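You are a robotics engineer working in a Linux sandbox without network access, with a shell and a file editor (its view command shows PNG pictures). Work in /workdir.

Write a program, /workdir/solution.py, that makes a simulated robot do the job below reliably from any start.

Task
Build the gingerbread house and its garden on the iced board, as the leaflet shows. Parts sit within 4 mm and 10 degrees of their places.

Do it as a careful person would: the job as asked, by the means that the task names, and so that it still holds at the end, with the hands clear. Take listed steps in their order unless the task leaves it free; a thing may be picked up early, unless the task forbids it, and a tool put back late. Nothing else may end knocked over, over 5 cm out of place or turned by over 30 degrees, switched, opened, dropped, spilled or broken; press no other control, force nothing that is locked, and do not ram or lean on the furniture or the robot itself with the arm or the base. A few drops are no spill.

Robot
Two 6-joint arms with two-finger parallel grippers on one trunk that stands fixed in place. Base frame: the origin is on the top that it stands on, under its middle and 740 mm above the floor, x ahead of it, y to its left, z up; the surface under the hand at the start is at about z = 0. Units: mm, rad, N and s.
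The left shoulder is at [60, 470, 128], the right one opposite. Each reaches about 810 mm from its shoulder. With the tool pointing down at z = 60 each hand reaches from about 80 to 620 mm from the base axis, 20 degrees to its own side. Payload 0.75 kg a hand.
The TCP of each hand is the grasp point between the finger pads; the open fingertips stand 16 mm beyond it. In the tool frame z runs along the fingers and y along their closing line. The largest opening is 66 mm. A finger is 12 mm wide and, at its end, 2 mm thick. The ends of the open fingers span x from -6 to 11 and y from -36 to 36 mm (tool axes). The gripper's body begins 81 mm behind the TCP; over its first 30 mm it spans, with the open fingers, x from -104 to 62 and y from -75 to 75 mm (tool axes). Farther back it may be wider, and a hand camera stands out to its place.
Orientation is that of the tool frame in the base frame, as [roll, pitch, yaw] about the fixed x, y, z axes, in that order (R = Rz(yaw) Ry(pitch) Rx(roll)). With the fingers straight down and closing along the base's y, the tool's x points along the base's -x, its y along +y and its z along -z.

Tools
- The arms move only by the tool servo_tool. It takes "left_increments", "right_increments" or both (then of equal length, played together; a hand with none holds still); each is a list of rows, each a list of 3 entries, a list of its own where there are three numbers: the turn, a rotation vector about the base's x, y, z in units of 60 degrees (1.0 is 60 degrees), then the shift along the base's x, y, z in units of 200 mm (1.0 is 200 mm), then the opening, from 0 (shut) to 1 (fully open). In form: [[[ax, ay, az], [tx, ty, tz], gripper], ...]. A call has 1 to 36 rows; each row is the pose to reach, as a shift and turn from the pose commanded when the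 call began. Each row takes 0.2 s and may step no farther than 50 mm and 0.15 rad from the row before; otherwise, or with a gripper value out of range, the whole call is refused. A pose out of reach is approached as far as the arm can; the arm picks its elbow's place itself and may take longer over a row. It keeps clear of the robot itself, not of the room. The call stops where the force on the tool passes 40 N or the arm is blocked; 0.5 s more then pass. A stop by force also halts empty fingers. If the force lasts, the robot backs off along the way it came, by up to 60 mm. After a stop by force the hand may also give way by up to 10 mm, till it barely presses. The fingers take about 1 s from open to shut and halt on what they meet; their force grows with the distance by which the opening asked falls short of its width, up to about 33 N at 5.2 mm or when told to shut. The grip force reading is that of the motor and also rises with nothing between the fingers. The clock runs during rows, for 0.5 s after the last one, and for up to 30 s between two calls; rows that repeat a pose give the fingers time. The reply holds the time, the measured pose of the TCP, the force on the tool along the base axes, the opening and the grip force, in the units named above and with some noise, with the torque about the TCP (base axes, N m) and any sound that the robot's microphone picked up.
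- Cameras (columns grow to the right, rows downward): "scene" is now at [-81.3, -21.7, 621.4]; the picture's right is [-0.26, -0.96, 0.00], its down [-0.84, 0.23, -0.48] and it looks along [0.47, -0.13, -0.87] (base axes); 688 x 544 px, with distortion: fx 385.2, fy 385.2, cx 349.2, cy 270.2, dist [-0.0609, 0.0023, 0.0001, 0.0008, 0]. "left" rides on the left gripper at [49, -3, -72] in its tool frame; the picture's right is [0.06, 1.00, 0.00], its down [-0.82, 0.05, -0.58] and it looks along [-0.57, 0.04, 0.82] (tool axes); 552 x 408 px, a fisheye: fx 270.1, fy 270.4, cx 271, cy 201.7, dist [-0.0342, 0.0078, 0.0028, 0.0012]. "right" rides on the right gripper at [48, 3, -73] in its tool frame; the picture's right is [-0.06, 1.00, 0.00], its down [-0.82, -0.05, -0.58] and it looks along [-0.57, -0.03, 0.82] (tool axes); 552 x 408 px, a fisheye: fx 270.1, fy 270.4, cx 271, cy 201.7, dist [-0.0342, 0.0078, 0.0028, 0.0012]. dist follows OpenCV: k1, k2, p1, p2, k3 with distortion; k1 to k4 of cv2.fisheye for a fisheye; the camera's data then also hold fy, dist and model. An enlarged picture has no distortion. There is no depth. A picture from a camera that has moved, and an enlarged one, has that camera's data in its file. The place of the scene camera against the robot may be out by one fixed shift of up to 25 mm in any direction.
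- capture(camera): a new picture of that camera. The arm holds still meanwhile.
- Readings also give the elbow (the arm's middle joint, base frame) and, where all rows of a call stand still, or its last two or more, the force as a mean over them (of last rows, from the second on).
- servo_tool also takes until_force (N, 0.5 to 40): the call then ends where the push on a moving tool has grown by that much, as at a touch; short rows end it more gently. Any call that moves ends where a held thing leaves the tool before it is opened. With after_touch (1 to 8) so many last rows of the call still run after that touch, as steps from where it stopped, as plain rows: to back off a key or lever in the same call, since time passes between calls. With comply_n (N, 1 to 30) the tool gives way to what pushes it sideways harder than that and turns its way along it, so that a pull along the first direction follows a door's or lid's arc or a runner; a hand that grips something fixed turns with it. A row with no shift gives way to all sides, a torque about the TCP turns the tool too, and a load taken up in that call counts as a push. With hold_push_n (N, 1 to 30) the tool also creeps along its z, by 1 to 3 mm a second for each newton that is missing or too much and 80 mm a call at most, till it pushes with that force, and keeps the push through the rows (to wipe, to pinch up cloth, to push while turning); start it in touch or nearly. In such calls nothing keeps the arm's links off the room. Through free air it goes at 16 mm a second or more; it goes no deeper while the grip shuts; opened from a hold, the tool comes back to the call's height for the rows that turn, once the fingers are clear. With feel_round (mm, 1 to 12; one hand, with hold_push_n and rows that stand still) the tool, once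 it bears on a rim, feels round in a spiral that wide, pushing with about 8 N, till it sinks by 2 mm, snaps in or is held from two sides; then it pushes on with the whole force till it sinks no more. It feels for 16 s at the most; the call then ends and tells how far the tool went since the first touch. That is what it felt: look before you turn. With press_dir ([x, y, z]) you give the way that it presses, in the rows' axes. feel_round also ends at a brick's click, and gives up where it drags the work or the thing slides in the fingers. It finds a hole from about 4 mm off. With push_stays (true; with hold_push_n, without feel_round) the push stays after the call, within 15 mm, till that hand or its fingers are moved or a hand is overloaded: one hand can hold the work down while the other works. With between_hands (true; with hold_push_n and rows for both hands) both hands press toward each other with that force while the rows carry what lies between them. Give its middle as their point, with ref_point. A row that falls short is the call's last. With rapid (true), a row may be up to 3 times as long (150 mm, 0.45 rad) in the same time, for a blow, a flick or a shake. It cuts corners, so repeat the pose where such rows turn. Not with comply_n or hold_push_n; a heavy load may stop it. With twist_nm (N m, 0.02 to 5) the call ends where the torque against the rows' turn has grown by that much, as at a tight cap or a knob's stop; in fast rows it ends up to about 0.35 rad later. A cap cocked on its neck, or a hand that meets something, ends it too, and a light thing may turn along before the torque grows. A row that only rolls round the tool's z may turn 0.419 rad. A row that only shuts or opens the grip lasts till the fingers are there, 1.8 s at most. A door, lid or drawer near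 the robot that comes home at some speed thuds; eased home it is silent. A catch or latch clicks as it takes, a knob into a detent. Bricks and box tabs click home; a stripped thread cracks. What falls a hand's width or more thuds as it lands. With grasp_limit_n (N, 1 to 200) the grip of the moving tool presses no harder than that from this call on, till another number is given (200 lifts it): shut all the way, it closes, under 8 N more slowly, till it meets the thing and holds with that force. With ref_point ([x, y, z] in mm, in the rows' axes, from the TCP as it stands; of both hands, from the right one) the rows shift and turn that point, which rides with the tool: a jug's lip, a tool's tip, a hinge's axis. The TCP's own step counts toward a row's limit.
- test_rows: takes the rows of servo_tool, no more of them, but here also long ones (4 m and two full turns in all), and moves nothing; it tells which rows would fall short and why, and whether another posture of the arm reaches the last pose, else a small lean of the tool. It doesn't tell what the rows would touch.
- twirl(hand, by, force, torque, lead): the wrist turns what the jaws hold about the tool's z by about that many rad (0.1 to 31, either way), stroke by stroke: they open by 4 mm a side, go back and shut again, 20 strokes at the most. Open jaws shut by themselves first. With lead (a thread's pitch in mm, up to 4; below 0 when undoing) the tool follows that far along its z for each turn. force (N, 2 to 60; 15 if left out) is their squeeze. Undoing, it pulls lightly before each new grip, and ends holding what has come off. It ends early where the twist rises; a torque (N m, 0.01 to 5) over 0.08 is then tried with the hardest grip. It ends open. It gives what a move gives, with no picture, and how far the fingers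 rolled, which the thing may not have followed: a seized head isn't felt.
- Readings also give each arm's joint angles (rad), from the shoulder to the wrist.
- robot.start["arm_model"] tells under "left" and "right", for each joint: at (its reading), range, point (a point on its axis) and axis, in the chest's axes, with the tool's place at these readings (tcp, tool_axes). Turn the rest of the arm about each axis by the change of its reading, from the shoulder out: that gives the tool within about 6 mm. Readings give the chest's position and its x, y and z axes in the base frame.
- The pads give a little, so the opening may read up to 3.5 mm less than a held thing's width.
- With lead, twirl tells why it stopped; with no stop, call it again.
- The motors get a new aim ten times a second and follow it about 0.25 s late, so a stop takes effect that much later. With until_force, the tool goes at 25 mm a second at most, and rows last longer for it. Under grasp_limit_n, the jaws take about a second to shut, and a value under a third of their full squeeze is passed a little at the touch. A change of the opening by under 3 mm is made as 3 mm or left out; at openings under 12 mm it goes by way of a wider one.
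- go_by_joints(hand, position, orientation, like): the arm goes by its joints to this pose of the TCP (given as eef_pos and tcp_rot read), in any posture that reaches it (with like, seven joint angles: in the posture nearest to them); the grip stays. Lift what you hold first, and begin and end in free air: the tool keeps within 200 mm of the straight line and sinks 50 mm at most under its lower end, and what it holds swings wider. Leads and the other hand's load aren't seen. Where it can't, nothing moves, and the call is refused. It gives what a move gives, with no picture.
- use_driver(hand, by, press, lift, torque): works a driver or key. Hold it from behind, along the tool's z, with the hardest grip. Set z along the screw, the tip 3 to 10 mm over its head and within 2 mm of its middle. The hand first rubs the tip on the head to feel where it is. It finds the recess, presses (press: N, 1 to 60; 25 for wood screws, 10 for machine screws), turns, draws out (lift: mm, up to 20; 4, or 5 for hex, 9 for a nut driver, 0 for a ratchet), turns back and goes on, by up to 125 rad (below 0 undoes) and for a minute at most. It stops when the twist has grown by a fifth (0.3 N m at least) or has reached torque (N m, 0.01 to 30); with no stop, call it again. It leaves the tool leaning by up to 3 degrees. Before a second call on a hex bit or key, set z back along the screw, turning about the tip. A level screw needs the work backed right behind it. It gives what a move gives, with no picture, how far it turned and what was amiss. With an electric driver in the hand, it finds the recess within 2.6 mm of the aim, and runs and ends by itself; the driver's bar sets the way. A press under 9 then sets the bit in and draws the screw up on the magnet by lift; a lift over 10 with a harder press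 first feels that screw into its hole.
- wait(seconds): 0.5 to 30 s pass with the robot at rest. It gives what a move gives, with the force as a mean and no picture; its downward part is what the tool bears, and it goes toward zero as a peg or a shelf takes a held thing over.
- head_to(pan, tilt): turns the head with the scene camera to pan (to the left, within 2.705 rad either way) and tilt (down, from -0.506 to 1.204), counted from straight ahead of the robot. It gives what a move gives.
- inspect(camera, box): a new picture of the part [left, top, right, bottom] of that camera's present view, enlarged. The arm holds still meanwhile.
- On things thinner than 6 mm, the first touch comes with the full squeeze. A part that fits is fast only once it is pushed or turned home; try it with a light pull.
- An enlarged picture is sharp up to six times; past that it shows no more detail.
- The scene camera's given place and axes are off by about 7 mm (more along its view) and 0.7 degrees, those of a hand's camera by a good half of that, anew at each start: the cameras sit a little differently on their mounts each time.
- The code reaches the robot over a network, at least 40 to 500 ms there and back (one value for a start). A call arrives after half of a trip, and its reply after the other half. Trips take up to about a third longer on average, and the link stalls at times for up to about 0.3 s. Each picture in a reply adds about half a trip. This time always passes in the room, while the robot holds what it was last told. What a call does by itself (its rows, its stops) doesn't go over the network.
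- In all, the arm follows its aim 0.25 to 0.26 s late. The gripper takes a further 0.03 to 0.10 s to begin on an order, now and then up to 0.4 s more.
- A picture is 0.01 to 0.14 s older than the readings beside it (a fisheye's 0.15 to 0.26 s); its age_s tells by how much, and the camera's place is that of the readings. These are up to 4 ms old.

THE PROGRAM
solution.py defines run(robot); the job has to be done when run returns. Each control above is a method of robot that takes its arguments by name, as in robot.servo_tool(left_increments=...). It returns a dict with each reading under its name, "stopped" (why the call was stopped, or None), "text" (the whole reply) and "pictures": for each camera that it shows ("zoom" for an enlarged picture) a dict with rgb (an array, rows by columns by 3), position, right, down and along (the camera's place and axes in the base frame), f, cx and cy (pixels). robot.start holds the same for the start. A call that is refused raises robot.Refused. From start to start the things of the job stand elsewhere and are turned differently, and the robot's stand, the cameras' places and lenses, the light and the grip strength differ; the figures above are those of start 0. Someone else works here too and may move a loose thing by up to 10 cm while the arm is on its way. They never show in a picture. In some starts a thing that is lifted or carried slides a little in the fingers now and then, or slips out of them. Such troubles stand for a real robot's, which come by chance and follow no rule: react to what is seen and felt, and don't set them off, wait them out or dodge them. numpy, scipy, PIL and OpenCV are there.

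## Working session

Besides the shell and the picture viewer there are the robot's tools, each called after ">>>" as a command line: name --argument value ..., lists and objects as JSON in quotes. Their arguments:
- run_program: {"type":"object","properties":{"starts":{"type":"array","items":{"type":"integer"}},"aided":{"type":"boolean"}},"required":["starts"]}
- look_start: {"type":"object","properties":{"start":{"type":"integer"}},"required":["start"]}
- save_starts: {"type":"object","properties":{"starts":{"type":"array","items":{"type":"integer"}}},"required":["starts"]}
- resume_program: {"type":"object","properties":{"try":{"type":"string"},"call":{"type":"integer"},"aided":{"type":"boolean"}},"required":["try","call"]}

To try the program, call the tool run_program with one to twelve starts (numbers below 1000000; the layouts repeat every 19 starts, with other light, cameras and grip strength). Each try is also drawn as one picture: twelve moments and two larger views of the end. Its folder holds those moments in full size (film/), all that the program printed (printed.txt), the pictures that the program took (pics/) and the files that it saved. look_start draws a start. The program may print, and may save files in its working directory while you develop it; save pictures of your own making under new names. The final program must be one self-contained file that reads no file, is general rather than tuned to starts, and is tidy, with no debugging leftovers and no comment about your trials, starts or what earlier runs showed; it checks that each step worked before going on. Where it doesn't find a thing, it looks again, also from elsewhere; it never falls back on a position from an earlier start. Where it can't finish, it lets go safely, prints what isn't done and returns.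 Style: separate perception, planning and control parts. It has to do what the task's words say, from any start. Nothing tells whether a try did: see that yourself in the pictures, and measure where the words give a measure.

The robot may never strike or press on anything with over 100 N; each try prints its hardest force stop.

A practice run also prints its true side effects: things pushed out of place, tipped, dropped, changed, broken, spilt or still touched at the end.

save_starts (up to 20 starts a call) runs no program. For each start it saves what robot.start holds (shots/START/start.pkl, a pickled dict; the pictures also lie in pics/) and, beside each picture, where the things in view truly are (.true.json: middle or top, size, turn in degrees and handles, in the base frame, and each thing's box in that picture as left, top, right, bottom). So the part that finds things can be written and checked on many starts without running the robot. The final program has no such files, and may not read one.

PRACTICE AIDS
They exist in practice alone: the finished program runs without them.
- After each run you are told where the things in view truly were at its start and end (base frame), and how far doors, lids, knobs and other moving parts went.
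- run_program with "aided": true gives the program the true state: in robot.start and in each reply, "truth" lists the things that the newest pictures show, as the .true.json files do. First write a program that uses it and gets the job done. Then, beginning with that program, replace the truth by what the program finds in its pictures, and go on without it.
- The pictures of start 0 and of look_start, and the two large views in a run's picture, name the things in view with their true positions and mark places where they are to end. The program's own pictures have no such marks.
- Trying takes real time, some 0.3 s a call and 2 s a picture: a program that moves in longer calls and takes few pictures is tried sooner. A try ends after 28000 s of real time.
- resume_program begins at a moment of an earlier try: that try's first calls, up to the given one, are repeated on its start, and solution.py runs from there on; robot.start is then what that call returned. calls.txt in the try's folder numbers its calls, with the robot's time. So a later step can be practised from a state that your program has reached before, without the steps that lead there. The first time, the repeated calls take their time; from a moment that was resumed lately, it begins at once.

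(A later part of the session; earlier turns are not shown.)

```bash
cd /workdir; for f in dev/load.py dev/survey.py dev/calib.py dev/world0.py dev/cal_parts.py dev/probe2.py dev/probe3.py dev/probe.py; do echo "#### $f"; cat $f; done
```

```text
#### dev/load.py
import glob,pickle,json,sys,os,time
sys.path.append('/workdir')
from mont import mont
for _f in sorted(glob.glob('/workdir/src/[0-9]*.py')): exec(compile(open(_f).read(),_f,'exec'),globals())
np.set_printoptions(suppress=True,linewidth=220,precision=2)
def campose(p):
    T=np.eye(4); U,_,V=np.linalg.svd(np.c_[p['right'],p['down'],p['along']]); T[:3,:3]=U@V; T[:3,3]=p['position']; return T
def draw(fit,view,s=1):
    im=cv2.resize(view.rgb[:,:,::-1].astype(np.uint8),None,fx=s,fy=s,interpolation=cv2.INTER_CUBIC)
    for o,found,w in fit.matches:
        if o.view is view:
            px=view.project(apply(o.body.world,o.points))[0]; e=misfit(o,found,[])[0]
            for p,ee,ww in zip(px,e,w):
                c=(0,255,0) if ww>0 and abs(ee)<1.5 else (0,160,255) if ww>0 else (255,0,255)
                q=(p+.5)*s-.5
                cv2.circle(im,(int(q[0]*8),int(q[1]*8)),8,c,-1,cv2.LINE_AA,3)
    return im
def truthpose(t):
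    n=t['name'].replace('gingerbread ','').replace('iced cake ','').replace('sugar ','')
    return n,shift(t['centre'][0],t['centre'][1],t['foot_top_z'][0])@turn(z=t['yaw']*DEG)
#### dev/survey.py
from load import *
def rpose(r,h):
    T=shift(*r[h+'_eef_pos']); T[:3,:3]=Rotation.from_euler('xyz',r[h+'_tcp_rot']).as_matrix(); return T
def load_survey(f):
    L=pickle.load(open(f'../runs/{f}/log.pkl','rb')); st=L[0][2]
    cast={c:colour_cast(st['pictures'][c]['rgb']) for c in('scene','left','right')}
    out=[];last=st
    for n,k,r,q in L:
        if 'left_eef_pos' in r: last=r
        if n=='inspect': out.append(dict(cam=k['camera'],tag=k['tag'],pic=r['pictures']['zoom'],last=last,q=q,cast=cast[k['camera']]))
    return st,out
if __name__=='__main__':
  R={}
  for f in ('007_start14','007_start4'):
    st,O=load_survey(f)
    board=Frame(truthpose(st['truth'][0])[1],None,SHAPES['board'])
    ims=[]
    for o in O:
        if o['tag']!='board': continue
        h=o['cam']; C=campose(o['pic'])
        if h=='scene': fr=Frame(C,spread(20,1)); cam=fr
        else:
            T=rpose(o['last'],h); fr=Frame(T,spread(10,3)); cam=Frame(inverse(T)@C,parent=fr)
        v=View(o['pic'],cam,o['cast'])
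        fit=Fit([fr],[(v,[board])],[board]).slide(70).refine((20,12,8,5,3))
        d=fit.departure(); m,n=fit.support(board); o['fit']=cam.world; o['ok']=m>.55*n; fit.accept()
        print(h[0],m,n,fr.pose[:3,3]-fit.priors[0][0][:3,3],fr.pose[:3,:3]@d[3:]/DEG,np.sqrt(np.diag(fr.doubt))[:3]) if f=='007_start14' and len(ims)%3==0 else 0
        ims.append(draw(fit,v))
    print(f,sum(o.get('ok',0) for o in O),len(ims))
    R[f]=[(o.get('fit'),o.get('ok')) for o in O]
  pickle.dump(R,open('surveyfit.pkl','wb'))
  mont(ims[1::8],5,'../v/a.png',.7)
#### dev/calib.py
"""Fit the float literals of chosen shape functions to pictures."""
import ast,re
from load import *
import load
SRC='/workdir/src/10_shapes.py'
class Params:
    def __init__(s,funcs,names,builder=None):
        s.src=open(SRC).read(); s.names=names
        tree=ast.parse(s.src); s.nodes=[]; s.p=[]
        lines=s.src.split('\n')
        class Tr(ast.NodeTransformer):
            def visit_Constant(_,n):
                if isinstance(n.value,float):
                    s.nodes.append((n.lineno,n.col_offset,n.end_col_offset)); s.p.append(n.value)
                    return ast.copy_location(ast.parse(f'P[{len(s.p)-1}]',mode='eval').body,n)
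                return n
        body=[]
        for n in tree.body:
            if isinstance(n,ast.FunctionDef) and n.name in funcs: n=Tr().visit(n)
            if isinstance(n,ast.Assign) and getattr(n.targets[0],'id','')=='SHAPES':
                s.exprs={k.value:compile(ast.Expression(v),'x','eval') for k,v in zip(n.value.generators[0].iter.func.value.keys,n.value.generators[0].iter.func.value.values)}; continue
            body.append(n)
        tree.body=body; ast.fix_missing_locations(tree)
        s.p=np.array(s.p); s.p0=s.p.copy(); s.env=dict(vars(load)); s.env['P']=s.p; exec(compile(tree,'x','exec'),s.env)
    def solids(s,name,p):
        s.env['P']=p; return eval(s.exprs[name],s.env)
    def pts(s,name,p):
        a,b=s.solids(name,p); return np.concatenate([x for x,_ in [*a,*b]])
    def rebuild(s):
        s.D={}
        for n in s.names:
            SHAPES[n].__init__(*s.solids(n,s.p)); base=SHAPES[n].points
            s.D[id(SHAPES[n])]=np.stack([(s.pts(n,s.p+1e-3*e)-base)/1e-3 for e in np.eye(len(s.p))],-1)
    def step(s,fits,sigma=2.0,scale=1.5):
        n=len(s.p); H=np.eye(n)/sigma**2; g=(s.p0-s.p)/sigma**2; E=[]
        for fit in fits:
            m=6*len(fit.free); A=np.zeros((m+n,m+n)); b=np.zeros(m+n)
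            A[:m,:m]=fit.prior_weight; b[:m]=-fit.prior_weight@fit.departure()
            for o,found,sure in fit.matches:
                e,J=misfit(o,found,fit.free); Jp=np.zeros((len(e),n)); sh=o.body.shape
                if id(sh) in s.D:
                    D=s.D[id(sh)]; a,c=D[sh.edge_points[o.edges,0]],D[sh.edge_points[o.edges,1]]
                    dp=a+(c-a)*o.shares[:,None,None]
                    Jp=np.einsum('ni,nik->nk',misfit(o._replace(body=(tmp:=Frame(o.body.world))),found,[tmp])[1][:,:3],dp)
                    E.append(e[sure>0])
                J=np.c_[J,Jp]; w=sure/(1+(e/scale)**2)**2/1.5**2
                A+=J.T@(J*w[:,None]); b+=J.T@(e*w)
            K=np.linalg.solve(A[:m,:m],A[:m,m:]) if m else np.zeros((0,n))
            H+=A[m:,m:]-A[m:,:m]@K; g+=b[m:]-K.T@b[:m]
        s.p=s.p+np.linalg.solve(H,g); s.sd=np.sqrt(np.diag(np.linalg.inv(H))); s.rebuild()
        E=np.concatenate(E); return len(E),np.median(np.abs(E)),(np.abs(E)<1.5).mean()
    def text(s,sd=False):
        lines=s.src.split('\n')
        for (l,a,b),v,v0,d in sorted(zip(s.nodes,s.p,s.p0,s.sd),reverse=True):
            lines[l-1]=lines[l-1][:a]+(f'{v:.2f}[{v0}|{d:.2f}]' if sd else f'{v:.1f}')+lines[l-1][b:]
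        return '\n'.join(lines[l-1] for l in sorted({n[0] for n in s.nodes})) if sd else '\n'.join(lines)
    def save(s): open(SRC,'w').write(s.text())
#### dev/world0.py
"""Survey worlds with calibrated cameras."""
from survey import *
R=pickle.load(open('surveyfit.pkl','rb')); HE=pickle.load(open('handeye.pkl','rb'))
def world(f):
    st,O=load_survey(f); A={'left':ArmModel([60,470,128]),'right':ArmModel([60,-470,128])}
    for o,(T,ok) in zip(O,R[f]):
        h=o['cam']
        if h!='scene': o['q']=A[h].linkage.joints(rpose(o['last'],h))
        if ok and h=='scene': SC=T
        elif ok: A[h].learn(o['q'],T@inverse(HE[f,h]),spread(.1,.03))
    B=[]
    for t in st['truth']:
        n,T=truthpose(t); B.append(Frame(T,spread([1,1,.1],[1 if t['size'][1]==7 else .1,.1,1]),SHAPES[n])); B[-1].name=n
    for n,S in (('house rack',B[1:5]),('garden rack',[b for b in B if b.name in('tree','man','fence')])):
        c=np.mean([b.pose[:3,3] for b in S],0); B.append(Frame(shift(c[0],c[1],0)@turn(z=yaw_of(S[0].pose)),spread([2,2,.1],[.1,.1,1]),SHAPES[n])); B[-1].name=n
    sc=Frame(SC,spread(.3,.03)); V=[]
    for o in O:
        if o['tag']=='board': continue
        h=o['cam']
        if h=='scene': v=View(o['pic'],sc,o['cast']); v.free=sc; v.own=[]
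        else:
            fr=Frame(A[h].tool(o['q']),spread(1.5,.3)); v=View(o['pic'],Frame(HE[f,h],parent=fr),o['cast']); v.free=fr
            v.own=[Frame(shift(y=s*o['last'][h+'_grip_width']/2),None,SHAPES[f'finger {s}'],fr) for s in SIDES]
        v.tag=o['tag']; v.h=h; V.append(v)
    return B,V,A
def rectify(v,T,xs,ys,s=6):
    X,Y=np.meshgrid(np.arange(xs[0],xs[1],1/s),np.arange(ys[1],ys[0],-1/s))
    px=v.project(apply(T,np.stack([X,Y,0*X],-1)))[0]
    return pick_up(v.rgb,px)[:,:,::-1].astype(np.uint8).copy()
if __name__=='__main__':
    ims=[]
    for f in R:
        B,V,A=world(f); print(A['left'].errors[:12]/DEG,A['left'].errors[12:])
        for b in B:
            if b.name=='roof':
                for v in V:
                    if 'roof' in v.tag and v.h=='scene' and np.abs(v.project(b.pose[:3,3])[0]-v.size/2).max()<100:
                        im=rectify(v,b.pose@shift(z=6.5),(-50,50),(-70,70),5)
                        for k in range(-6,7): cv2.line(im,(250+50*k,0),(250+50*k,700),(255,0,0),1); cv2.line(im,(0,350+50*k),(500,350+50*k),(255,0,0),1)
                        ims.append(im)
    mont(ims,4,'../v/a.png',.95)
#### dev/cal_parts.py
from calib import *
from world0 import *
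class MFit(Fit):
    def outlines(s): return [o for v,t in s.sights for o in outlines(v,t,s.bodies+v.own) if len(o.edges)]
fits=[]
for f in R:
    B,V,A=world(f); B[0].doubt=spread(.01,.01)
    def vis(v): return [b for b in B if v.holds(v.project(apply(b.world,b.shape.centre))[0],-60) and v.project(apply(b.world,b.shape.centre))[1]>30]
    fits.append(MFit(B+list({id(v.free):v.free for v in V}.values()),[(v,vis(v)) for v in V],B))
L=pickle.load(open('../runs/006_start2/log.pkl','rb')); st=L[0][2] if L[0][0]=='start' else None
cast=colour_cast(pickle.load(open('../shots/2/start.pkl','rb'))['pictures']['scene']['rgb'])
NM={'wall':'wall','door':'door gable','window':'window gable','fence':'fence','d man':'man','tree':'tree'}
DEPTH={'wall':6,'door':-10,'window':-9,'fence':6,'d man':10,'tree':10}
show=[]
for x in L:
    if 'left_eef_pos' in x[2]: last=x[2]
    if x[0]=='inspect' and 'show' in x[1]['tag']:
        n=x[1]['tag'][:-5]; h='left' if n in('wall','door','window') else 'right'; sh=SHAPES[NM[n]]
        T=rpose(last,h)@shift(x=3,z=-DEPTH[n])@turn(y=(.35 if n=='window' else 0)*(1 if 'flip' in sys.argv else -1))@turn(y=np.pi)@shift(z=-sh.high[2])
        b=Frame(T@shift(z=sh.centre[2]),spread(15,3)); body=Frame(shift(z=-sh.centre[2]),None,sh,b)
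        v=View(x[2]['pictures']['zoom'],Frame(campose(x[2]['pictures']['zoom'])),cast); v.own=[]
        ft=MFit([b],[(v,[body])],[body]).slide(160).refine((30,20,12,8)); print(n,ft.support(body),ft.departure()); show.append(ft)
del L
names=[n for n in SHAPES if 'finger' not in n and n!='board']
P=Params(['gable_solids','wall_solids','tree_solids','man_solids','fence_solids','roof_solids','chimney_solids','snowman_solids','gumdrop_solids','rack_solids','rack_layout'],names); P.rebuild()
for it,(reach,sc) in enumerate([(12,8),(10,6),(8,4),(6,3),(5,2),(4,1.5),(4,1.5)]):
    for f in fits+show: f.refine((reach,))
    print(P.step(fits+show,sigma=1.5,scale=sc),flush=True)
print(P.text(True))
if 'save' in sys.argv: P.save()
for f in fits+show: f.refine((3,))
for f in fits:
    d=f.departure().reshape(-1,6)
    for fr,dd in zip(f.free,d):
        if hasattr(fr,'name'): print(fr.name,f.support(fr),dd[:3],dd[3:]/DEG)
    print(np.array([fr.pose[:3,:3]@dd[:3] for fr,dd in zip(f.free,d) if not hasattr(fr,'name')]).T)
mont([draw(f,f.sights[0][0]) for f in show],4,'../v/a.png',.7)
mont([draw(fits[0],v)[:420] for v,_ in fits[0].sights if v.h!='scene'][::2],4,'../v/b.png',.85)
mont([draw(fits[1],v) for v,_ in fits[1].sights if v.h=='scene'],4,'../v/c.png',.7)
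#### dev/probe2.py
import pickle,time
LOG=[]
class A2:
    def __init__(s,robot,h):
        s.r=robot; s.h=h; s.lk=Linkage([60,470*READING_SIGNS[h],128]); s.fr=Friction(s.lk); s.g=1.; s.take(robot.start); s.anchor()
    def take(s,r):
        T=shift(*r[s.h+'_eef_pos']); T[:3,:3]=Rotation.from_euler('xyz',r[s.h+'_tcp_rot']).as_matrix(); s.q=s.lk.joints(T); s.last=r
    def anchor(s):
        s.aim=s.q-s.fr.lag(s.q,np.zeros(6)); T=s.lk.tool(s.aim)
        s.take(s.r.go_by_joints(hand=s.h,position=T[:3,3].tolist(),orientation=Rotation.from_matrix(T[:3,:3]).as_euler('xyz').tolist()))
    def rows(s,Q):
        T0=s.lk.tool(s.aim)
        return [[(Rotation.from_matrix(T[:3,:3]@T0[:3,:3].T).as_rotvec()/(60*DEG)).tolist(),((T[:3,3]-T0[:3,3])/200).tolist(),s.g] for T in s.lk.tool(np.array(Q))]
    def line(s,a,b,step=25,turn=.1):
        A=s.lk.tool(np.linspace(a,b,21)); d=np.array([between(x,y) for x,y in zip(A,A[1:])])
        n=int(20*max(np.linalg.norm(d[:,:3],axis=1).max()/step,np.linalg.norm(d[:,3:],axis=1).max()/turn))+1
        return np.linspace(a,b,n+1)[1:]
    def follow(s,path,tag,hold=0):
        q0=s.q; a0=s.aim; s.fr.forget(np.abs(path[-1]-s.q)[:5].max()+.3*abs(path[-1]-s.q)[5])
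        held=s.q.copy(); cmd=s.aim.copy(); ways=np.zeros(6); C=[]
        for q in path:
            mv=np.abs(q-held)>.0009; w=np.where(mv,np.sign(q-held),ways)
            if not C: 
                pre=np.where(mv,cmd+.8*(held-s.fr.lag(held,w)-cmd),cmd)
                if np.abs(pre-cmd).max()>.006 and len(path)>1: C.append(pre)
            ways=w; held=np.where(mv,q,held); cmd=np.where(ways!=0,held-s.fr.lag(q,ways),cmd); C.append(cmd)
        C=np.concatenate([s.line(a,b,48,.145) for a,b in zip([s.aim]+C,C)]+[[cmd]]*hold)
        for i in range(0,len(C),30):
            rows=s.rows(C[i:i+30]); s.aim=C[i:i+30][-1]; r=s.r.servo_tool(**{s.h+'_increments':rows}); s.take(r)
            if 'out of reach' in r['text'] or r['stopped']: print('short',s.h,tag); s.anchor(); return False
        s.fr.learn(ways,s.q-held)
        LOG.append(('move',s.h,tag,q0,a0,path[-1],ways,s.aim,s.q,r[s.h+'_contact_force'])); return True
    def go(s,T,tag='go',step=35,hold=0): return s.follow(s.line(s.q,s.lk.joints(T),step),tag,hold)
    def test(s,q,tag,n=10):
        Q=np.linspace(s.aim,q,n+1)[1:]
        try: t=s.r.test_rows(**{s.h+'_increments':s.rows(Q)})['text']
        except s.r.Refused as e: t='refused '+str(e)
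        LOG.append(('test',s.h,tag,s.aim,Q,t,s.other.aim,s.other.q)); return t
def run(robot):
    L,R=A2(robot,'left'),A2(robot,'right'); L.other,R.other=R,L
    try: main(robot,L,R)
    finally: pickle.dump(LOG,open('log.pkl','wb'))
def rpose(rng,P,tilt):
    return shift(*P)@turn(z=rng.uniform(-np.pi,np.pi))@turn(y=rng.uniform(0,tilt))@turn(z=rng.uniform(-np.pi,np.pi))@TOOL_DOWN
def main(robot,L,R):
    rng=np.random.default_rng(2)
    L.go(shift(300,400,250)@TOOL_DOWN); R.go(shift(300,-450,250)@TOOL_DOWN)
    for a,sg in((L,1),(R,-1)):
        n=0
        while n<14:
            T=rpose(rng,[rng.uniform(230,450),sg*rng.uniform(-80,250),rng.uniform(170,200)],.9)
            if min(joint_room(a.lk.joints(T)),joint_room(a.lk.joints(shift(z=50)@T)))<.02 or apply(T,[0,0,-200])[0]<200: continue
            n+=1; hold=n%2
            if not a.go(shift(z=50)@T,'far',hold=hold): continue
            a.go(shift(z=20)@T,'down30',12,hold)
            for k in range(3): a.go(shift(z=20-k)@T,f'fix{k}',12,hold)
            T=shift(*rng.normal(0,1.5,2))@T
            for k in range(2): a.go(shift(z=17-k)@T,f'side{k}',12,hold)
            a.go(shift(z=6)@T,'down10',5,hold); a.go(T,'down6',3,hold)
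            a.go(shift(z=30)@T,'up30',8,hold)
        a.go(shift(300,sg*420,250)@TOOL_DOWN)
    for a,sg,N in((L,1,260),(R,-1,60)):
        a.go(shift(300,sg*250,220)@TOOL_DOWN); n=0
        while n<N:
            T=rpose(rng,[rng.uniform(0,200),sg*rng.uniform(-100,160),rng.choice([15,15,60,rng.uniform(15,250)])],1.1); q=a.lk.joints(T)
            if joint_room(q)<.02: continue
            n+=1; a.test(q,'mast',12)
        n=0
        while n<N//2:
            d=rng.uniform(-1.8,1.8); r=rng.uniform(60,300)
            T=rpose(rng,[60+r*np.cos(d),sg*470+r*np.sin(d),rng.choice([15,60,rng.uniform(15,250)])],1.1); q=a.lk.joints(T)
            if joint_room(q)<-.15: continue
            n+=1; a.test(q,'self',12)
        a.go(shift(300,sg*420,250)@TOOL_DOWN)
    for k in range(6):
        TR=shift(330,-30,200)@turn(x=rng.uniform(.3,1.1))@turn(z=np.pi/2*(1,-1)[k%2])@TOOL_DOWN
        R.g=(.1,.4)[k%3==0]; L.g=.3
        R.go(TR); L.go(shift(320,250,220)@turn(x=-.6)@TOOL_DOWN); n=0
        while n<50:
            T=shift(330+rng.choice([0,rng.normal(0,40)]),-30+rng.uniform(0,60),200+rng.uniform(-40,20))@turn(x=-rng.uniform(0,1.5))@turn(z=np.pi/2*rng.choice([1,-1])+rng.choice([0,rng.normal(0,.7)]))@TOOL_DOWN; q=L.lk.joints(T)
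            if joint_room(q)<.02: continue
            n+=1; L.test(q,'hands',12)
        L.go(shift(300,400,250)@TOOL_DOWN)
    print('done',robot.start.keys())
#### dev/probe3.py
import pickle,time
LOG=[]
class A2:
    def __init__(s,robot,h):
        s.r=robot; s.h=h; s.lk=Linkage([60,470*READING_SIGNS[h],128]); s.fr=Friction(s.lk); s.g=1.; s.take(robot.start); s.anchor()
    def take(s,r):
        T=shift(*r[s.h+'_eef_pos']); T[:3,:3]=Rotation.from_euler('xyz',r[s.h+'_tcp_rot']).as_matrix(); s.q=s.lk.joints(T); s.last=r
    def anchor(s):
        s.aim=s.q-s.fr.lag(s.q,np.zeros(6)); T=s.lk.tool(s.aim)
        s.take(s.r.go_by_joints(hand=s.h,position=T[:3,3].tolist(),orientation=Rotation.from_matrix(T[:3,:3]).as_euler('xyz').tolist()))
    def rows(s,Q):
        T0=s.lk.tool(s.aim)
        return [[(Rotation.from_matrix(T[:3,:3]@T0[:3,:3].T).as_rotvec()/(60*DEG)).tolist(),((T[:3,3]-T0[:3,3])/200).tolist(),s.g] for T in s.lk.tool(np.array(Q))]
    def line(s,a,b,step=25,turn=.1):
        A=s.lk.tool(np.linspace(a,b,21)); d=np.array([between(x,y) for x,y in zip(A,A[1:])])
        n=int(20*max(np.linalg.norm(d[:,:3],axis=1).max()/step,np.linalg.norm(d[:,3:],axis=1).max()/turn))+1
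        return np.linspace(a,b,n+1)[1:]
    def follow(s,path,tag,hold=0):
        q0=s.q; a0=s.aim; s.fr.forget(np.abs(path[-1]-s.q)[:5].max()+.3*abs(path[-1]-s.q)[5])
        held=s.q.copy(); cmd=s.aim.copy(); ways=np.zeros(6); C=[]
        for q in path:
            mv=np.abs(q-held)>.0009; w=np.where(mv,np.sign(q-held),ways)
            if not C: 
                pre=np.where(mv,cmd+.8*(held-s.fr.lag(held,w)-cmd),cmd)
                if np.abs(pre-cmd).max()>.006 and len(path)>1: C.append(pre)
            ways=w; held=np.where(mv,q,held); cmd=np.where(ways!=0,held-s.fr.lag(q,ways),cmd); C.append(cmd)
        C=np.concatenate([s.line(a,b,48,.145) for a,b in zip([s.aim]+C,C)]+[[cmd]]*hold)
        for i in range(0,len(C),30):
            rows=s.rows(C[i:i+30]); s.aim=C[i:i+30][-1]; r=s.r.servo_tool(**{s.h+'_increments':rows}); s.take(r)
            if 'out of reach' in r['text'] or r['stopped']: print('short',s.h,tag); s.anchor(); return False
        s.fr.learn(ways,s.q-held)
        LOG.append(('move',s.h,tag,q0,a0,path[-1],ways,s.aim,s.q,r[s.h+'_contact_force'])); return True
    def go(s,T,tag='go',step=35,hold=0): return s.follow(s.line(s.q,s.lk.joints(T),step),tag,hold)
    def test(s,q,tag,n=10):
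        Q=np.linspace(s.aim,q,n+1)[1:]
        try: t=s.r.test_rows(**{s.h+'_increments':s.rows(Q)})['text']
        except s.r.Refused as e: t='refused '+str(e)
        LOG.append(('test',s.h,tag,s.aim,Q,t,s.other.aim,s.other.q)); return t
def run(robot):
    L,R=A2(robot,'left'),A2(robot,'right'); L.other,R.other=R,L
    try: main(robot,L,R)
    finally: pickle.dump(LOG,open('log.pkl','wb'))
def main(robot,L,R):
    LOG.append(('start',robot.start))
    for a,sg in((L,1),(R,-1)):
        T=a.lk.tool(a.q)
        if T[2,3]<230: a.go(shift(*(T[:3,3]+[-15,sg*40,240-T[2,3]]))@TOOL_DOWN)
        a.go(shift(290,sg*480,270)@TOOL_DOWN)
    robot.head_to(pan=0,tilt=1.05)
    LOG.append(('wide',robot.capture(camera='scene')))
    LOG.append(('left',robot.capture(camera='left')))
    for j in range(3):
        for i in range(4):
            LOG.append(('tile',robot.inspect(camera='scene',box=[i*172,40+j*125,i*172+172,40+j*125+136])))
#### dev/probe.py
import pickle,time
LOG=[]
LK={'left':Linkage([60,470,128]),'right':Linkage([60,-470,128])}
class P0:
    def __init__(s,robot):
        s.r=robot; s.last=robot.start; s.g={'left':1.,'right':1.}; s.q={}
        LOG.append(('start',{},robot.start,{}))
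        for h in LK: s.anchor(h,s.read(h))
    def anchor(s,h,T):
        s.q[h]=LK[h].joints(T)
        s.call('go_by_joints',hand=h,position=T[:3,3].tolist(),orientation=Rotation.from_matrix(T[:3,:3]).as_euler('xyz').tolist())
    def read(s,h):
        T=shift(*s.last[h+'_eef_pos']); T[:3,:3]=Rotation.from_euler('xyz',s.last[h+'_tcp_rot']).as_matrix(); return T
    def call(s,name,tag=None,**k):
        r=getattr(s.r,name)(**k)
        if 'left_eef_pos' in r: s.last=r
        LOG.append((name,dict(k,tag=tag),r,dict(s.q))); return r
    def rows(s,h,Ts):
        T0=LK[h].tool(s.q[h])
        return [[(Rotation.from_matrix(T[:3,:3]@T0[:3,:3].T).as_rotvec()/(60*DEG)).tolist(),((T[:3,3]-T0[:3,3])/200).tolist(),s.g[h]] for T in Ts]
    def go(s,h,T,g=None,hold=1,step=40):
        if g is not None: s.g[h]=g
        q=LK[h].joints(T)
        if joint_room(q)<0: print('unreachable',h,T[:3,3],q); return False
        A=LK[h].tool(np.linspace(s.q[h],q,41)); d=np.array([between(a,b) for a,b in zip(A,A[1:])])
        n=int(40*max(np.linalg.norm(d[:,:3],axis=1).max()/step,np.linalg.norm(d[:,3:],axis=1).max()/.13))+1
        Q=np.r_[np.linspace(s.q[h],q,n+1)[1:],[q]*hold]
        for i in range(0,len(Q),20):
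            rows=s.rows(h,LK[h].tool(Q[i:i+20])); s.q[h]=Q[i:i+20][-1]
            r=s.call('servo_tool',**{h+'_increments':rows})
            if 'out of reach' in r['text'] or r['stopped']:
                print([l for l in r['text'].split('\n') if 'out of reach' in l],r['stopped'],T[:3,3]); s.anchor(h,s.read(h)); return False
        return True
    def zoom(s,p,half,tag):
        c=s.r.start['pictures']['scene']
        d=np.array(p)-c['position']; x=d@c['right']/(d@c['along']); y=d@c['down']/(d@c['along']); r2=x*x+y*y; k=1+c['dist'][0]*r2+c['dist'][1]*r2*r2
        u=c['cx']+c['f']*x*k; v=c['cy']+c['f']*y*k; w=half*c['f']/(d@c['along'])
        return s.call('inspect',tag=tag,camera='scene',box=[max(0,int(u-w*1.27)),max(0,int(v-w)),min(688,int(u+w*1.27)),min(544,int(v+w))])
    def hand(s,h,tag,box=(130,20,420,230)):
        return s.call('inspect',tag=tag,camera=h,box=list(box))
def run(robot):
    a=P0(robot)
    try: main(robot,a)
    finally: pickle.dump(LOG,open('log.pkl','wb'))
```

>>> run_program --starts '[10,11,12,13,14,15,16,17,18]' --aided true

```text
start 10: the program ran to its end; ended at 12 s after 20 calls; force stops 0; side effects: none; picture: runs/010_start10/film.png
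truly, at the start (base frame, mm): iced cake board middle [405.0, -33.0, 11.0], turned -89.0 degrees; window gable middle [444.0, 201.0, 62.0], turned -88.0 degrees; door gable middle [402.0, 200.0, 62.0], turned -88.0 degrees; gingerbread wall middle [318.0, 198.0, 40.0], turned -88.0 degrees; gingerbread wall middle [360.0, 199.0, 40.0], turned -88.0 degrees; gingerbread roof middle [175.0, -23.0, 10.0], turned -157.0 degrees; gingerbread roof middle [115.0, 238.0, 10.0], turned -139.0 degrees; gingerbread chimney middle [240.0, 185.0, 20.0], turned -139.0 degrees; gingerbread tree middle [429.0, -246.0, 50.0], turned -89.0 degrees; gingerbread tree middle [471.0, -245.0, 50.0], turned -89.0 degrees; gingerbread man middle [387.0, -246.0, 44.0], turned -89.0 degrees; sugar snowman middle [205.0, -391.0, 24.0], turned 111.0 degrees; gingerbread fence middle [303.0, -247.0, 29.0], turned -89.0 degrees; gingerbread fence middle [345.0, -247.0, 29.0], turned -89.0 degrees; red gumdrop middle [354.0, -376.0, 9.0], turned 85.0 degrees; red gumdrop middle [259.0, -195.0, 9.0], turned -81.0 degrees
truly, at the end (base frame, mm): iced cake board middle [405.0, -33.0, 11.0], turned -89.0 degrees; window gable middle [444.0, 201.0, 62.0], turned -88.0 degrees; door gable middle [402.0, 200.0, 62.0], turned -88.0 degrees; gingerbread wall middle [318.0, 198.0, 40.0], turned -88.0 degrees; gingerbread wall middle [360.0, 199.0, 40.0], turned -88.0 degrees; gingerbread roof middle [175.0, -23.0, 10.0], turned -157.0 degrees; gingerbread roof middle [115.0, 238.0, 10.0], turned -139.0 degrees; gingerbread chimney middle [240.0, 185.0, 20.0], turned -139.0 degrees; gingerbread tree middle [429.0, -246.0, 50.0], turned -89.0 degrees; gingerbread tree middle [471.0, -245.0, 50.0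], turned -89.0 degrees; gingerbread man middle [387.0, -246.0, 44.0], turned -89.0 degrees; sugar snowman middle [205.0, -391.0, 24.0], turned 111.0 degrees; gingerbread fence middle [303.0, -247.0, 29.0], turned -89.0 degrees; gingerbread fence middle [345.0, -247.0, 29.0], turned -89.0 degrees; red gumdrop middle [354.0, -376.0, 9.0], turned 85.0 degrees; red gumdrop middle [259.0, -195.0, 9.0], turned -81.0 degrees

start 11: the program ran to its end; ended at 15 s after 19 calls; force stops 0; side effects: none; picture: runs/010_start11/film.png
truly, at the start (base frame, mm): iced cake board middle [383.0, 62.0, 11.0], turned -91.0 degrees; window gable middle [395.0, 284.0, 62.0], turned -111.0 degrees; door gable middle [356.0, 299.0, 62.0], turned -111.0 degrees; gingerbread wall middle [277.0, 329.0, 40.0], turned -111.0 degrees; gingerbread wall middle [316.0, 314.0, 40.0], turned -111.0 degrees; gingerbread roof middle [152.0, 191.0, 10.0], turned 90.0 degrees; gingerbread roof middle [456.0, 466.0, 10.0], turned -89.0 degrees; gingerbread chimney middle [492.0, 298.0, 20.0], turned 82.0 degrees; gingerbread tree middle [443.0, -131.0, 50.0], turned -92.0 degrees; gingerbread tree middle [485.0, -132.0, 50.0], turned -92.0 degrees; gingerbread man middle [401.0, -129.0, 44.0], turned -92.0 degrees; sugar snowman middle [324.0, -220.0, 24.0], turned 75.0 degrees; gingerbread fence middle [317.0, -127.0, 29.0], turned -92.0 degrees; gingerbread fence middle [359.0, -128.0, 29.0], turned -92.0 degrees; red gumdrop middle [487.0, -288.0, 9.0], turned 123.0 degrees; red gumdrop middle [232.0, -91.0, 9.0], turned 124.0 degrees
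truly, at the end (base frame, mm): iced cake board middle [383.0, 62.0, 11.0], turned -91.0 degrees; window gable middle [395.0, 284.0, 62.0], turned -111.0 degrees; door gable middle [356.0, 299.0, 62.0], turned -111.0 degrees; gingerbread wall middle [277.0, 329.0, 40.0], turned -111.0 degrees; gingerbread wall middle [316.0, 314.0, 40.0], turned -111.0 degrees; gingerbread roof middle [152.0, 191.0, 10.0], turned 90.0 degrees; gingerbread roof middle [456.0, 466.0, 10.0], turned -89.0 degrees; gingerbread chimney middle [492.0, 298.0, 20.0], turned 82.0 degrees; gingerbread tree middle [443.0, -131.0, 50.0], turned -92.0 degrees; gingerbread tree middle [485.0, -132.0, 50.0], turned -92.0 degrees; gingerbread man middle [401.0, -129.0, 44.0], turned -92.0 degrees; sugar snowman middle [324.0, -220.0, 24.0], turned 75.0 degrees; gingerbread fence middle [317.0, -127.0, 29.0], turned -92.0 degrees; gingerbread fence middle [359.0, -128.0, 29.0], turned -92.0 degrees; red gumdrop middle [487.0, -288.0, 9.0], turned 123.0 degrees; red gumdrop middle [232.0, -91.0, 9.0], turned 124.0 degrees

start 12: the program ran to its end; ended at 14 s after 21 calls; force stops 0; side effects: none; picture: runs/010_start12/film.png
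truly, at the start (base frame, mm): iced cake board middle [392.0, -49.0, 11.0], turned -91.0 degrees; window gable middle [459.0, 187.0, 62.0], turned -100.0 degrees; door gable middle [418.0, 194.0, 62.0], turned -100.0 degrees; gingerbread wall middle [335.0, 208.0, 40.0], turned -100.0 degrees; gingerbread wall middle [377.0, 201.0, 40.0], turned -100.0 degrees; gingerbread roof middle [145.0, 64.0, 10.0], turned -22.0 degrees; gingerbread roof middle [215.0, 294.0, 10.0], turned -6.0 degrees; gingerbread chimney middle [397.0, 393.0, 20.0], turned 42.0 degrees; gingerbread tree middle [428.0, -234.0, 50.0], turned -90.0 degrees; gingerbread tree middle [470.0, -234.0, 50.0], turned -90.0 degrees; gingerbread man middle [386.0, -233.0, 44.0], turned -90.0 degrees; sugar snowman middle [415.0, -300.0, 24.0], turned -89.0 degrees; gingerbread fence middle [302.0, -233.0, 29.0], turned -90.0 degrees; gingerbread fence middle [344.0, -233.0, 29.0], turned -90.0 degrees; red gumdrop middle [127.0, -310.0, 9.0], turned 139.0 degrees; red gumdrop middle [227.0, -96.0, 9.0], turned 157.0 degrees
truly, at the end (base frame, mm): iced cake board middle [392.0, -49.0, 11.0], turned -91.0 degrees; window gable middle [459.0, 187.0, 62.0], turned -100.0 degrees; door gable middle [418.0, 194.0, 62.0], turned -100.0 degrees; gingerbread wall middle [335.0, 208.0, 40.0], turned -100.0 degrees; gingerbread wall middle [377.0, 201.0, 40.0], turned -100.0 degrees; gingerbread roof middle [145.0, 64.0, 10.0], turned -22.0 degrees; gingerbread roof middle [215.0, 294.0, 10.0], turned -6.0 degrees; gingerbread chimney middle [397.0, 393.0, 20.0], turned 42.0 degrees; gingerbread tree middle [428.0, -234.0, 50.0], turned -90.0 degrees; gingerbread tree middle [470.0, -234.0, 50.0], turned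 -90.0 degrees; gingerbread man middle [386.0, -233.0, 44.0], turned -90.0 degrees; sugar snowman middle [415.0, -300.0, 24.0], turned -89.0 degrees; gingerbread fence middle [302.0, -233.0, 29.0], turned -90.0 degrees; gingerbread fence middle [344.0, -233.0, 29.0], turned -90.0 degrees; red gumdrop middle [127.0, -310.0, 9.0], turned 139.0 degrees; red gumdrop middle [227.0, -96.0, 9.0], turned 157.0 degrees

start 13: the program ran to its end; ended at 18 s after 20 calls; force stops 0; side effects: none; picture: runs/010_start13/film.png
truly, at the start (base frame, mm): iced cake board middle [372.0, 70.0, 11.0], turned -91.0 degrees; window gable middle [439.0, 298.0, 62.0], turned -92.0 degrees; door gable middle [397.0, 300.0, 62.0], turned -92.0 degrees; gingerbread wall middle [313.0, 303.0, 40.0], turned -92.0 degrees; gingerbread wall middle [355.0, 302.0, 40.0], turned -92.0 degrees; gingerbread roof middle [88.0, 149.0, 10.0], turned -49.0 degrees; gingerbread roof middle [241.0, 457.0, 10.0], turned -136.0 degrees; gingerbread chimney middle [496.0, 427.0, 20.0], turned -62.0 degrees; gingerbread tree middle [460.0, -135.0, 50.0], turned -90.0 degrees; gingerbread tree middle [502.0, -135.0, 50.0], turned -90.0 degrees; gingerbread man middle [418.0, -135.0, 44.0], turned -90.0 degrees; sugar snowman middle [592.0, -213.0, 24.0], turned -75.0 degrees; gingerbread fence middle [334.0, -135.0, 29.0], turned -90.0 degrees; gingerbread fence middle [376.0, -135.0, 29.0], turned -90.0 degrees; red gumdrop middle [167.0, 49.0, 9.0], turned 136.0 degrees; red gumdrop middle [214.0, -31.0, 9.0], turned 139.0 degrees
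truly, at the end (base frame, mm): iced cake board middle [372.0, 70.0, 11.0], turned -91.0 degrees; window gable middle [439.0, 298.0, 62.0], turned -92.0 degrees; door gable middle [397.0, 300.0, 62.0], turned -92.0 degrees; gingerbread wall middle [313.0, 303.0, 40.0], turned -92.0 degrees; gingerbread wall middle [355.0, 302.0, 40.0], turned -92.0 degrees; gingerbread roof middle [88.0, 149.0, 10.0], turned -49.0 degrees; gingerbread roof middle [241.0, 457.0, 10.0], turned -136.0 degrees; gingerbread chimney middle [496.0, 427.0, 20.0], turned -62.0 degrees; gingerbread tree middle [460.0, -135.0, 50.0], turned -90.0 degrees; gingerbread tree middle [502.0, -135.0, 50.0], turned -90.0 degrees; gingerbread man middle [418.0, -135.0, 44.0], turned -90.0 degrees; sugar snowman middle [592.0, -213.0, 24.0], turned -75.0 degrees; gingerbread fence middle [334.0, -135.0, 29.0], turned -90.0 degrees; gingerbread fence middle [376.0, -135.0, 29.0], turned -90.0 degrees; red gumdrop middle [167.0, 49.0, 9.0], turned 136.0 degrees; red gumdrop middle [214.0, -31.0, 9.0], turned 139.0 degrees

start 14: the program ran to its end; ended at 11 s after 20 calls; force stops 0; side effects: none; picture: runs/010_start14/film.png
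truly, at the start (base frame, mm): iced cake board middle [313.0, -98.0, 11.0], turned -87.0 degrees; window gable middle [452.0, 150.0, 62.0], turned -84.0 degrees; door gable middle [410.0, 145.0, 62.0], turned -84.0 degrees; gingerbread wall middle [327.0, 136.0, 40.0], turned -84.0 degrees; gingerbread wall middle [368.0, 141.0, 40.0], turned -84.0 degrees; gingerbread roof middle [205.0, 157.0, 10.0], turned 109.0 degrees; gingerbread roof middle [199.0, 307.0, 10.0], turned -177.0 degrees; gingerbread chimney middle [345.0, 245.0, 20.0], turned -146.0 degrees; gingerbread tree middle [410.0, -285.0, 50.0], turned -90.0 degrees; gingerbread tree middle [452.0, -285.0, 50.0], turned -90.0 degrees; gingerbread man middle [368.0, -285.0, 44.0], turned -90.0 degrees; sugar snowman middle [220.0, -350.0, 24.0], turned 44.0 degrees; gingerbread fence middle [284.0, -285.0, 29.0], turned -90.0 degrees; gingerbread fence middle [326.0, -285.0, 29.0], turned -90.0 degrees; red gumdrop middle [109.0, -21.0, 9.0], turned -95.0 degrees; red gumdrop middle [502.0, -328.0, 9.0], turned 136.0 degrees
truly, at the end (base frame, mm): iced cake board middle [313.0, -98.0, 11.0], turned -87.0 degrees; window gable middle [452.0, 150.0, 62.0], turned -84.0 degrees; door gable middle [410.0, 145.0, 62.0], turned -84.0 degrees; gingerbread wall middle [327.0, 136.0, 40.0], turned -84.0 degrees; gingerbread wall middle [368.0, 141.0, 40.0], turned -84.0 degrees; gingerbread roof middle [205.0, 157.0, 10.0], turned 109.0 degrees; gingerbread roof middle [199.0, 307.0, 10.0], turned -177.0 degrees; gingerbread chimney middle [345.0, 245.0, 20.0], turned -146.0 degrees; gingerbread tree middle [410.0, -285.0, 50.0], turned -90.0 degrees; gingerbread tree middle [452.0, -285.0, 50.0],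 turned -90.0 degrees; gingerbread man middle [368.0, -285.0, 44.0], turned -90.0 degrees; sugar snowman middle [220.0, -350.0, 24.0], turned 44.0 degrees; gingerbread fence middle [284.0, -285.0, 29.0], turned -90.0 degrees; gingerbread fence middle [326.0, -285.0, 29.0], turned -90.0 degrees; red gumdrop middle [109.0, -21.0, 9.0], turned -95.0 degrees; red gumdrop middle [502.0, -328.0, 9.0], turned 136.0 degrees

start 15: the program ran to its end; ended at 13 s after 20 calls; force stops 0; side effects: none; picture: runs/010_start15/film.png
truly, at the start (base frame, mm): iced cake board middle [387.0, -86.0, 11.0], turned -84.0 degrees; window gable middle [443.0, 169.0, 62.0], turned -86.0 degrees; door gable middle [401.0, 166.0, 62.0], turned -86.0 degrees; gingerbread wall middle [317.0, 160.0, 40.0], turned -86.0 degrees; gingerbread wall middle [359.0, 163.0, 40.0], turned -86.0 degrees; gingerbread roof middle [128.0, 25.0, 10.0], turned -168.0 degrees; gingerbread roof middle [140.0, 261.0, 10.0], turned 81.0 degrees; gingerbread chimney middle [351.0, 296.0, 20.0], turned -77.0 degrees; gingerbread tree middle [445.0, -323.0, 50.0], turned -90.0 degrees; gingerbread tree middle [487.0, -323.0, 50.0], turned -90.0 degrees; gingerbread man middle [403.0, -323.0, 44.0], turned -90.0 degrees; sugar snowman middle [548.0, -361.0, 24.0], turned 43.0 degrees; gingerbread fence middle [319.0, -323.0, 29.0], turned -90.0 degrees; gingerbread fence middle [361.0, -323.0, 29.0], turned -90.0 degrees; red gumdrop middle [166.0, -160.0, 9.0], turned 41.0 degrees; red gumdrop middle [475.0, -450.0, 9.0], turned 59.0 degrees
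truly, at the end (base frame, mm): iced cake board middle [387.0, -86.0, 11.0], turned -84.0 degrees; window gable middle [443.0, 169.0, 62.0], turned -86.0 degrees; door gable middle [401.0, 166.0, 62.0], turned -86.0 degrees; gingerbread wall middle [317.0, 160.0, 40.0], turned -86.0 degrees; gingerbread wall middle [359.0, 163.0, 40.0], turned -86.0 degrees; gingerbread roof middle [128.0, 25.0, 10.0], turned -168.0 degrees; gingerbread roof middle [140.0, 261.0, 10.0], turned 81.0 degrees; gingerbread chimney middle [351.0, 296.0, 20.0], turned -77.0 degrees; gingerbread tree middle [445.0, -323.0, 50.0], turned -90.0 degrees; gingerbread tree middle [487.0, -323.0, 50.0], turned -90.0 degrees; gingerbread man middle [403.0, -323.0, 44.0], turned -90.0 degrees; sugar snowman middle [548.0, -361.0, 24.0], turned 43.0 degrees; gingerbread fence middle [319.0, -323.0, 29.0], turned -90.0 degrees; gingerbread fence middle [361.0, -323.0, 29.0], turned -90.0 degrees; red gumdrop middle [166.0, -160.0, 9.0], turned 41.0 degrees; red gumdrop middle [475.0, -450.0, 9.0], turned 59.0 degrees

start 16: the program ran to its end; ended at 11 s after 20 calls; force stops 0; side effects: none; picture: runs/010_start16/film.png
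truly, at the start (base frame, mm): iced cake board middle [370.0, -85.0, 11.0], turned -90.0 degrees; window gable middle [502.0, 160.0, 62.0], turned -94.0 degrees; door gable middle [460.0, 163.0, 62.0], turned -94.0 degrees; gingerbread wall middle [376.0, 169.0, 40.0], turned -94.0 degrees; gingerbread wall middle [418.0, 166.0, 40.0], turned -94.0 degrees; gingerbread roof middle [172.0, 34.0, 10.0], turned 157.0 degrees; gingerbread roof middle [239.0, 291.0, 10.0], turned -140.0 degrees; gingerbread chimney middle [643.0, 181.0, 20.0], turned -176.0 degrees; gingerbread tree middle [444.0, -302.0, 50.0], turned -92.0 degrees; gingerbread tree middle [486.0, -304.0, 50.0], turned -92.0 degrees; gingerbread man middle [402.0, -300.0, 44.0], turned -92.0 degrees; sugar snowman middle [185.0, -184.0, 24.0], turned 1.0 degrees; gingerbread fence middle [318.0, -297.0, 29.0], turned -92.0 degrees; gingerbread fence middle [360.0, -299.0, 29.0], turned -92.0 degrees; red gumdrop middle [278.0, -332.0, 9.0], turned -92.0 degrees; red gumdrop middle [189.0, -75.0, 9.0], turned -2.0 degrees
truly, at the end (base frame, mm): iced cake board middle [370.0, -85.0, 11.0], turned -90.0 degrees; window gable middle [502.0, 160.0, 62.0], turned -94.0 degrees; door gable middle [460.0, 163.0, 62.0], turned -94.0 degrees; gingerbread wall middle [376.0, 169.0, 40.0], turned -94.0 degrees; gingerbread wall middle [418.0, 166.0, 40.0], turned -94.0 degrees; gingerbread roof middle [172.0, 34.0, 10.0], turned 157.0 degrees; gingerbread roof middle [239.0, 291.0, 10.0], turned -140.0 degrees; gingerbread chimney middle [643.0, 181.0, 20.0], turned -176.0 degrees; gingerbread tree middle [444.0, -302.0, 50.0], turned -92.0 degrees; gingerbread tree middle [486.0, -304.0, 50.0], turned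 -92.0 degrees; gingerbread man middle [402.0, -300.0, 44.0], turned -92.0 degrees; sugar snowman middle [185.0, -184.0, 24.0], turned 1.0 degrees; gingerbread fence middle [318.0, -297.0, 29.0], turned -92.0 degrees; gingerbread fence middle [360.0, -299.0, 29.0], turned -92.0 degrees; red gumdrop middle [278.0, -332.0, 9.0], turned -92.0 degrees; red gumdrop middle [189.0, -75.0, 9.0], turned -2.0 degrees

start 17: the program ran to its end; ended at 11 s after 19 calls; force stops 0; side effects: none; picture: runs/010_start17/film.png
truly, at the start (base frame, mm): iced cake board middle [366.0, -23.0, 11.0], turned -90.0 degrees; window gable middle [504.0, 224.0, 62.0], turned -92.0 degrees; door gable middle [462.0, 225.0, 62.0], turned -92.0 degrees; gingerbread wall middle [378.0, 228.0, 40.0], turned -92.0 degrees; gingerbread wall middle [420.0, 227.0, 40.0], turned -92.0 degrees; gingerbread roof middle [168.0, 203.0, 10.0], turned 119.0 degrees; gingerbread roof middle [213.0, 350.0, 10.0], turned 63.0 degrees; gingerbread chimney middle [412.0, 393.0, 20.0], turned -94.0 degrees; gingerbread tree middle [458.0, -250.0, 50.0], turned -83.0 degrees; gingerbread tree middle [499.0, -244.0, 50.0], turned -83.0 degrees; gingerbread man middle [416.0, -255.0, 44.0], turned -83.0 degrees; sugar snowman middle [201.0, -114.0, 24.0], turned 30.0 degrees; gingerbread fence middle [333.0, -266.0, 29.0], turned -83.0 degrees; gingerbread fence middle [374.0, -260.0, 29.0], turned -83.0 degrees; red gumdrop middle [59.0, -214.0, 9.0], turned 25.0 degrees; red gumdrop middle [358.0, -341.0, 9.0], turned 4.0 degrees
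truly, at the end (base frame, mm): iced cake board middle [366.0, -23.0, 11.0], turned -90.0 degrees; window gable middle [504.0, 224.0, 62.0], turned -92.0 degrees; door gable middle [462.0, 225.0, 62.0], turned -92.0 degrees; gingerbread wall middle [378.0, 228.0, 40.0], turned -92.0 degrees; gingerbread wall middle [420.0, 227.0, 40.0], turned -92.0 degrees; gingerbread roof middle [168.0, 203.0, 10.0], turned 119.0 degrees; gingerbread roof middle [213.0, 350.0, 10.0], turned 63.0 degrees; gingerbread chimney middle [412.0, 393.0, 20.0], turned -94.0 degrees; gingerbread tree middle [458.0, -250.0, 50.0], turned -83.0 degrees; gingerbread tree middle [499.0, -244.0, 50.0], turned -83.0 degrees; gingerbread man middle [416.0, -255.0, 44.0], turned -83.0 degrees; sugar snowman middle [201.0, -114.0, 24.0], turned 30.0 degrees; gingerbread fence middle [333.0, -266.0, 29.0], turned -83.0 degrees; gingerbread fence middle [374.0, -260.0, 29.0], turned -83.0 degrees; red gumdrop middle [59.0, -214.0, 9.0], turned 25.0 degrees; red gumdrop middle [358.0, -341.0, 9.0], turned 4.0 degrees

start 18: the program ran to its end; ended at 18 s after 20 calls; force stops 0; side effects: none; picture: runs/010_start18/film.png
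truly, at the start (base frame, mm): iced cake board middle [364.0, -38.0, 11.0], turned -90.0 degrees; window gable middle [468.0, 225.0, 62.0], turned -87.0 degrees; door gable middle [426.0, 223.0, 62.0], turned -87.0 degrees; gingerbread wall middle [342.0, 219.0, 40.0], turned -87.0 degrees; gingerbread wall middle [384.0, 221.0, 40.0], turned -87.0 degrees; gingerbread roof middle [94.0, 118.0, 10.0], turned 172.0 degrees; gingerbread roof middle [262.0, 358.0, 10.0], turned -116.0 degrees; gingerbread chimney middle [557.0, 262.0, 20.0], turned -13.0 degrees; gingerbread tree middle [439.0, -243.0, 50.0], turned -91.0 degrees; gingerbread tree middle [481.0, -244.0, 50.0], turned -91.0 degrees; gingerbread man middle [397.0, -242.0, 44.0], turned -91.0 degrees; sugar snowman middle [129.0, -270.0, 24.0], turned 116.0 degrees; gingerbread fence middle [313.0, -240.0, 29.0], turned -91.0 degrees; gingerbread fence middle [355.0, -241.0, 29.0], turned -91.0 degrees; red gumdrop middle [200.0, -43.0, 9.0], turned 23.0 degrees; red gumdrop middle [208.0, -181.0, 9.0], turned -113.0 degrees
truly, at the end (base frame, mm): iced cake board middle [364.0, -38.0, 11.0], turned -90.0 degrees; window gable middle [468.0, 225.0, 62.0], turned -87.0 degrees; door gable middle [426.0, 223.0, 62.0], turned -87.0 degrees; gingerbread wall middle [342.0, 219.0, 40.0], turned -87.0 degrees; gingerbread wall middle [384.0, 221.0, 40.0], turned -87.0 degrees; gingerbread roof middle [94.0, 118.0, 10.0], turned 172.0 degrees; gingerbread roof middle [262.0, 358.0, 10.0], turned -116.0 degrees; gingerbread chimney middle [557.0, 262.0, 20.0], turned -13.0 degrees; gingerbread tree middle [439.0, -243.0, 50.0], turned -91.0 degrees; gingerbread tree middle [481.0, -244.0, 50.0], turned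 -91.0 degrees; gingerbread man middle [397.0, -242.0, 44.0], turned -91.0 degrees; sugar snowman middle [129.0, -270.0, 24.0], turned 116.0 degrees; gingerbread fence middle [313.0, -240.0, 29.0], turned -91.0 degrees; gingerbread fence middle [355.0, -241.0, 29.0], turned -91.0 degrees; red gumdrop middle [200.0, -43.0, 9.0], turned 23.0 degrees; red gumdrop middle [208.0, -181.0, 9.0], turned -113.0 degrees
```

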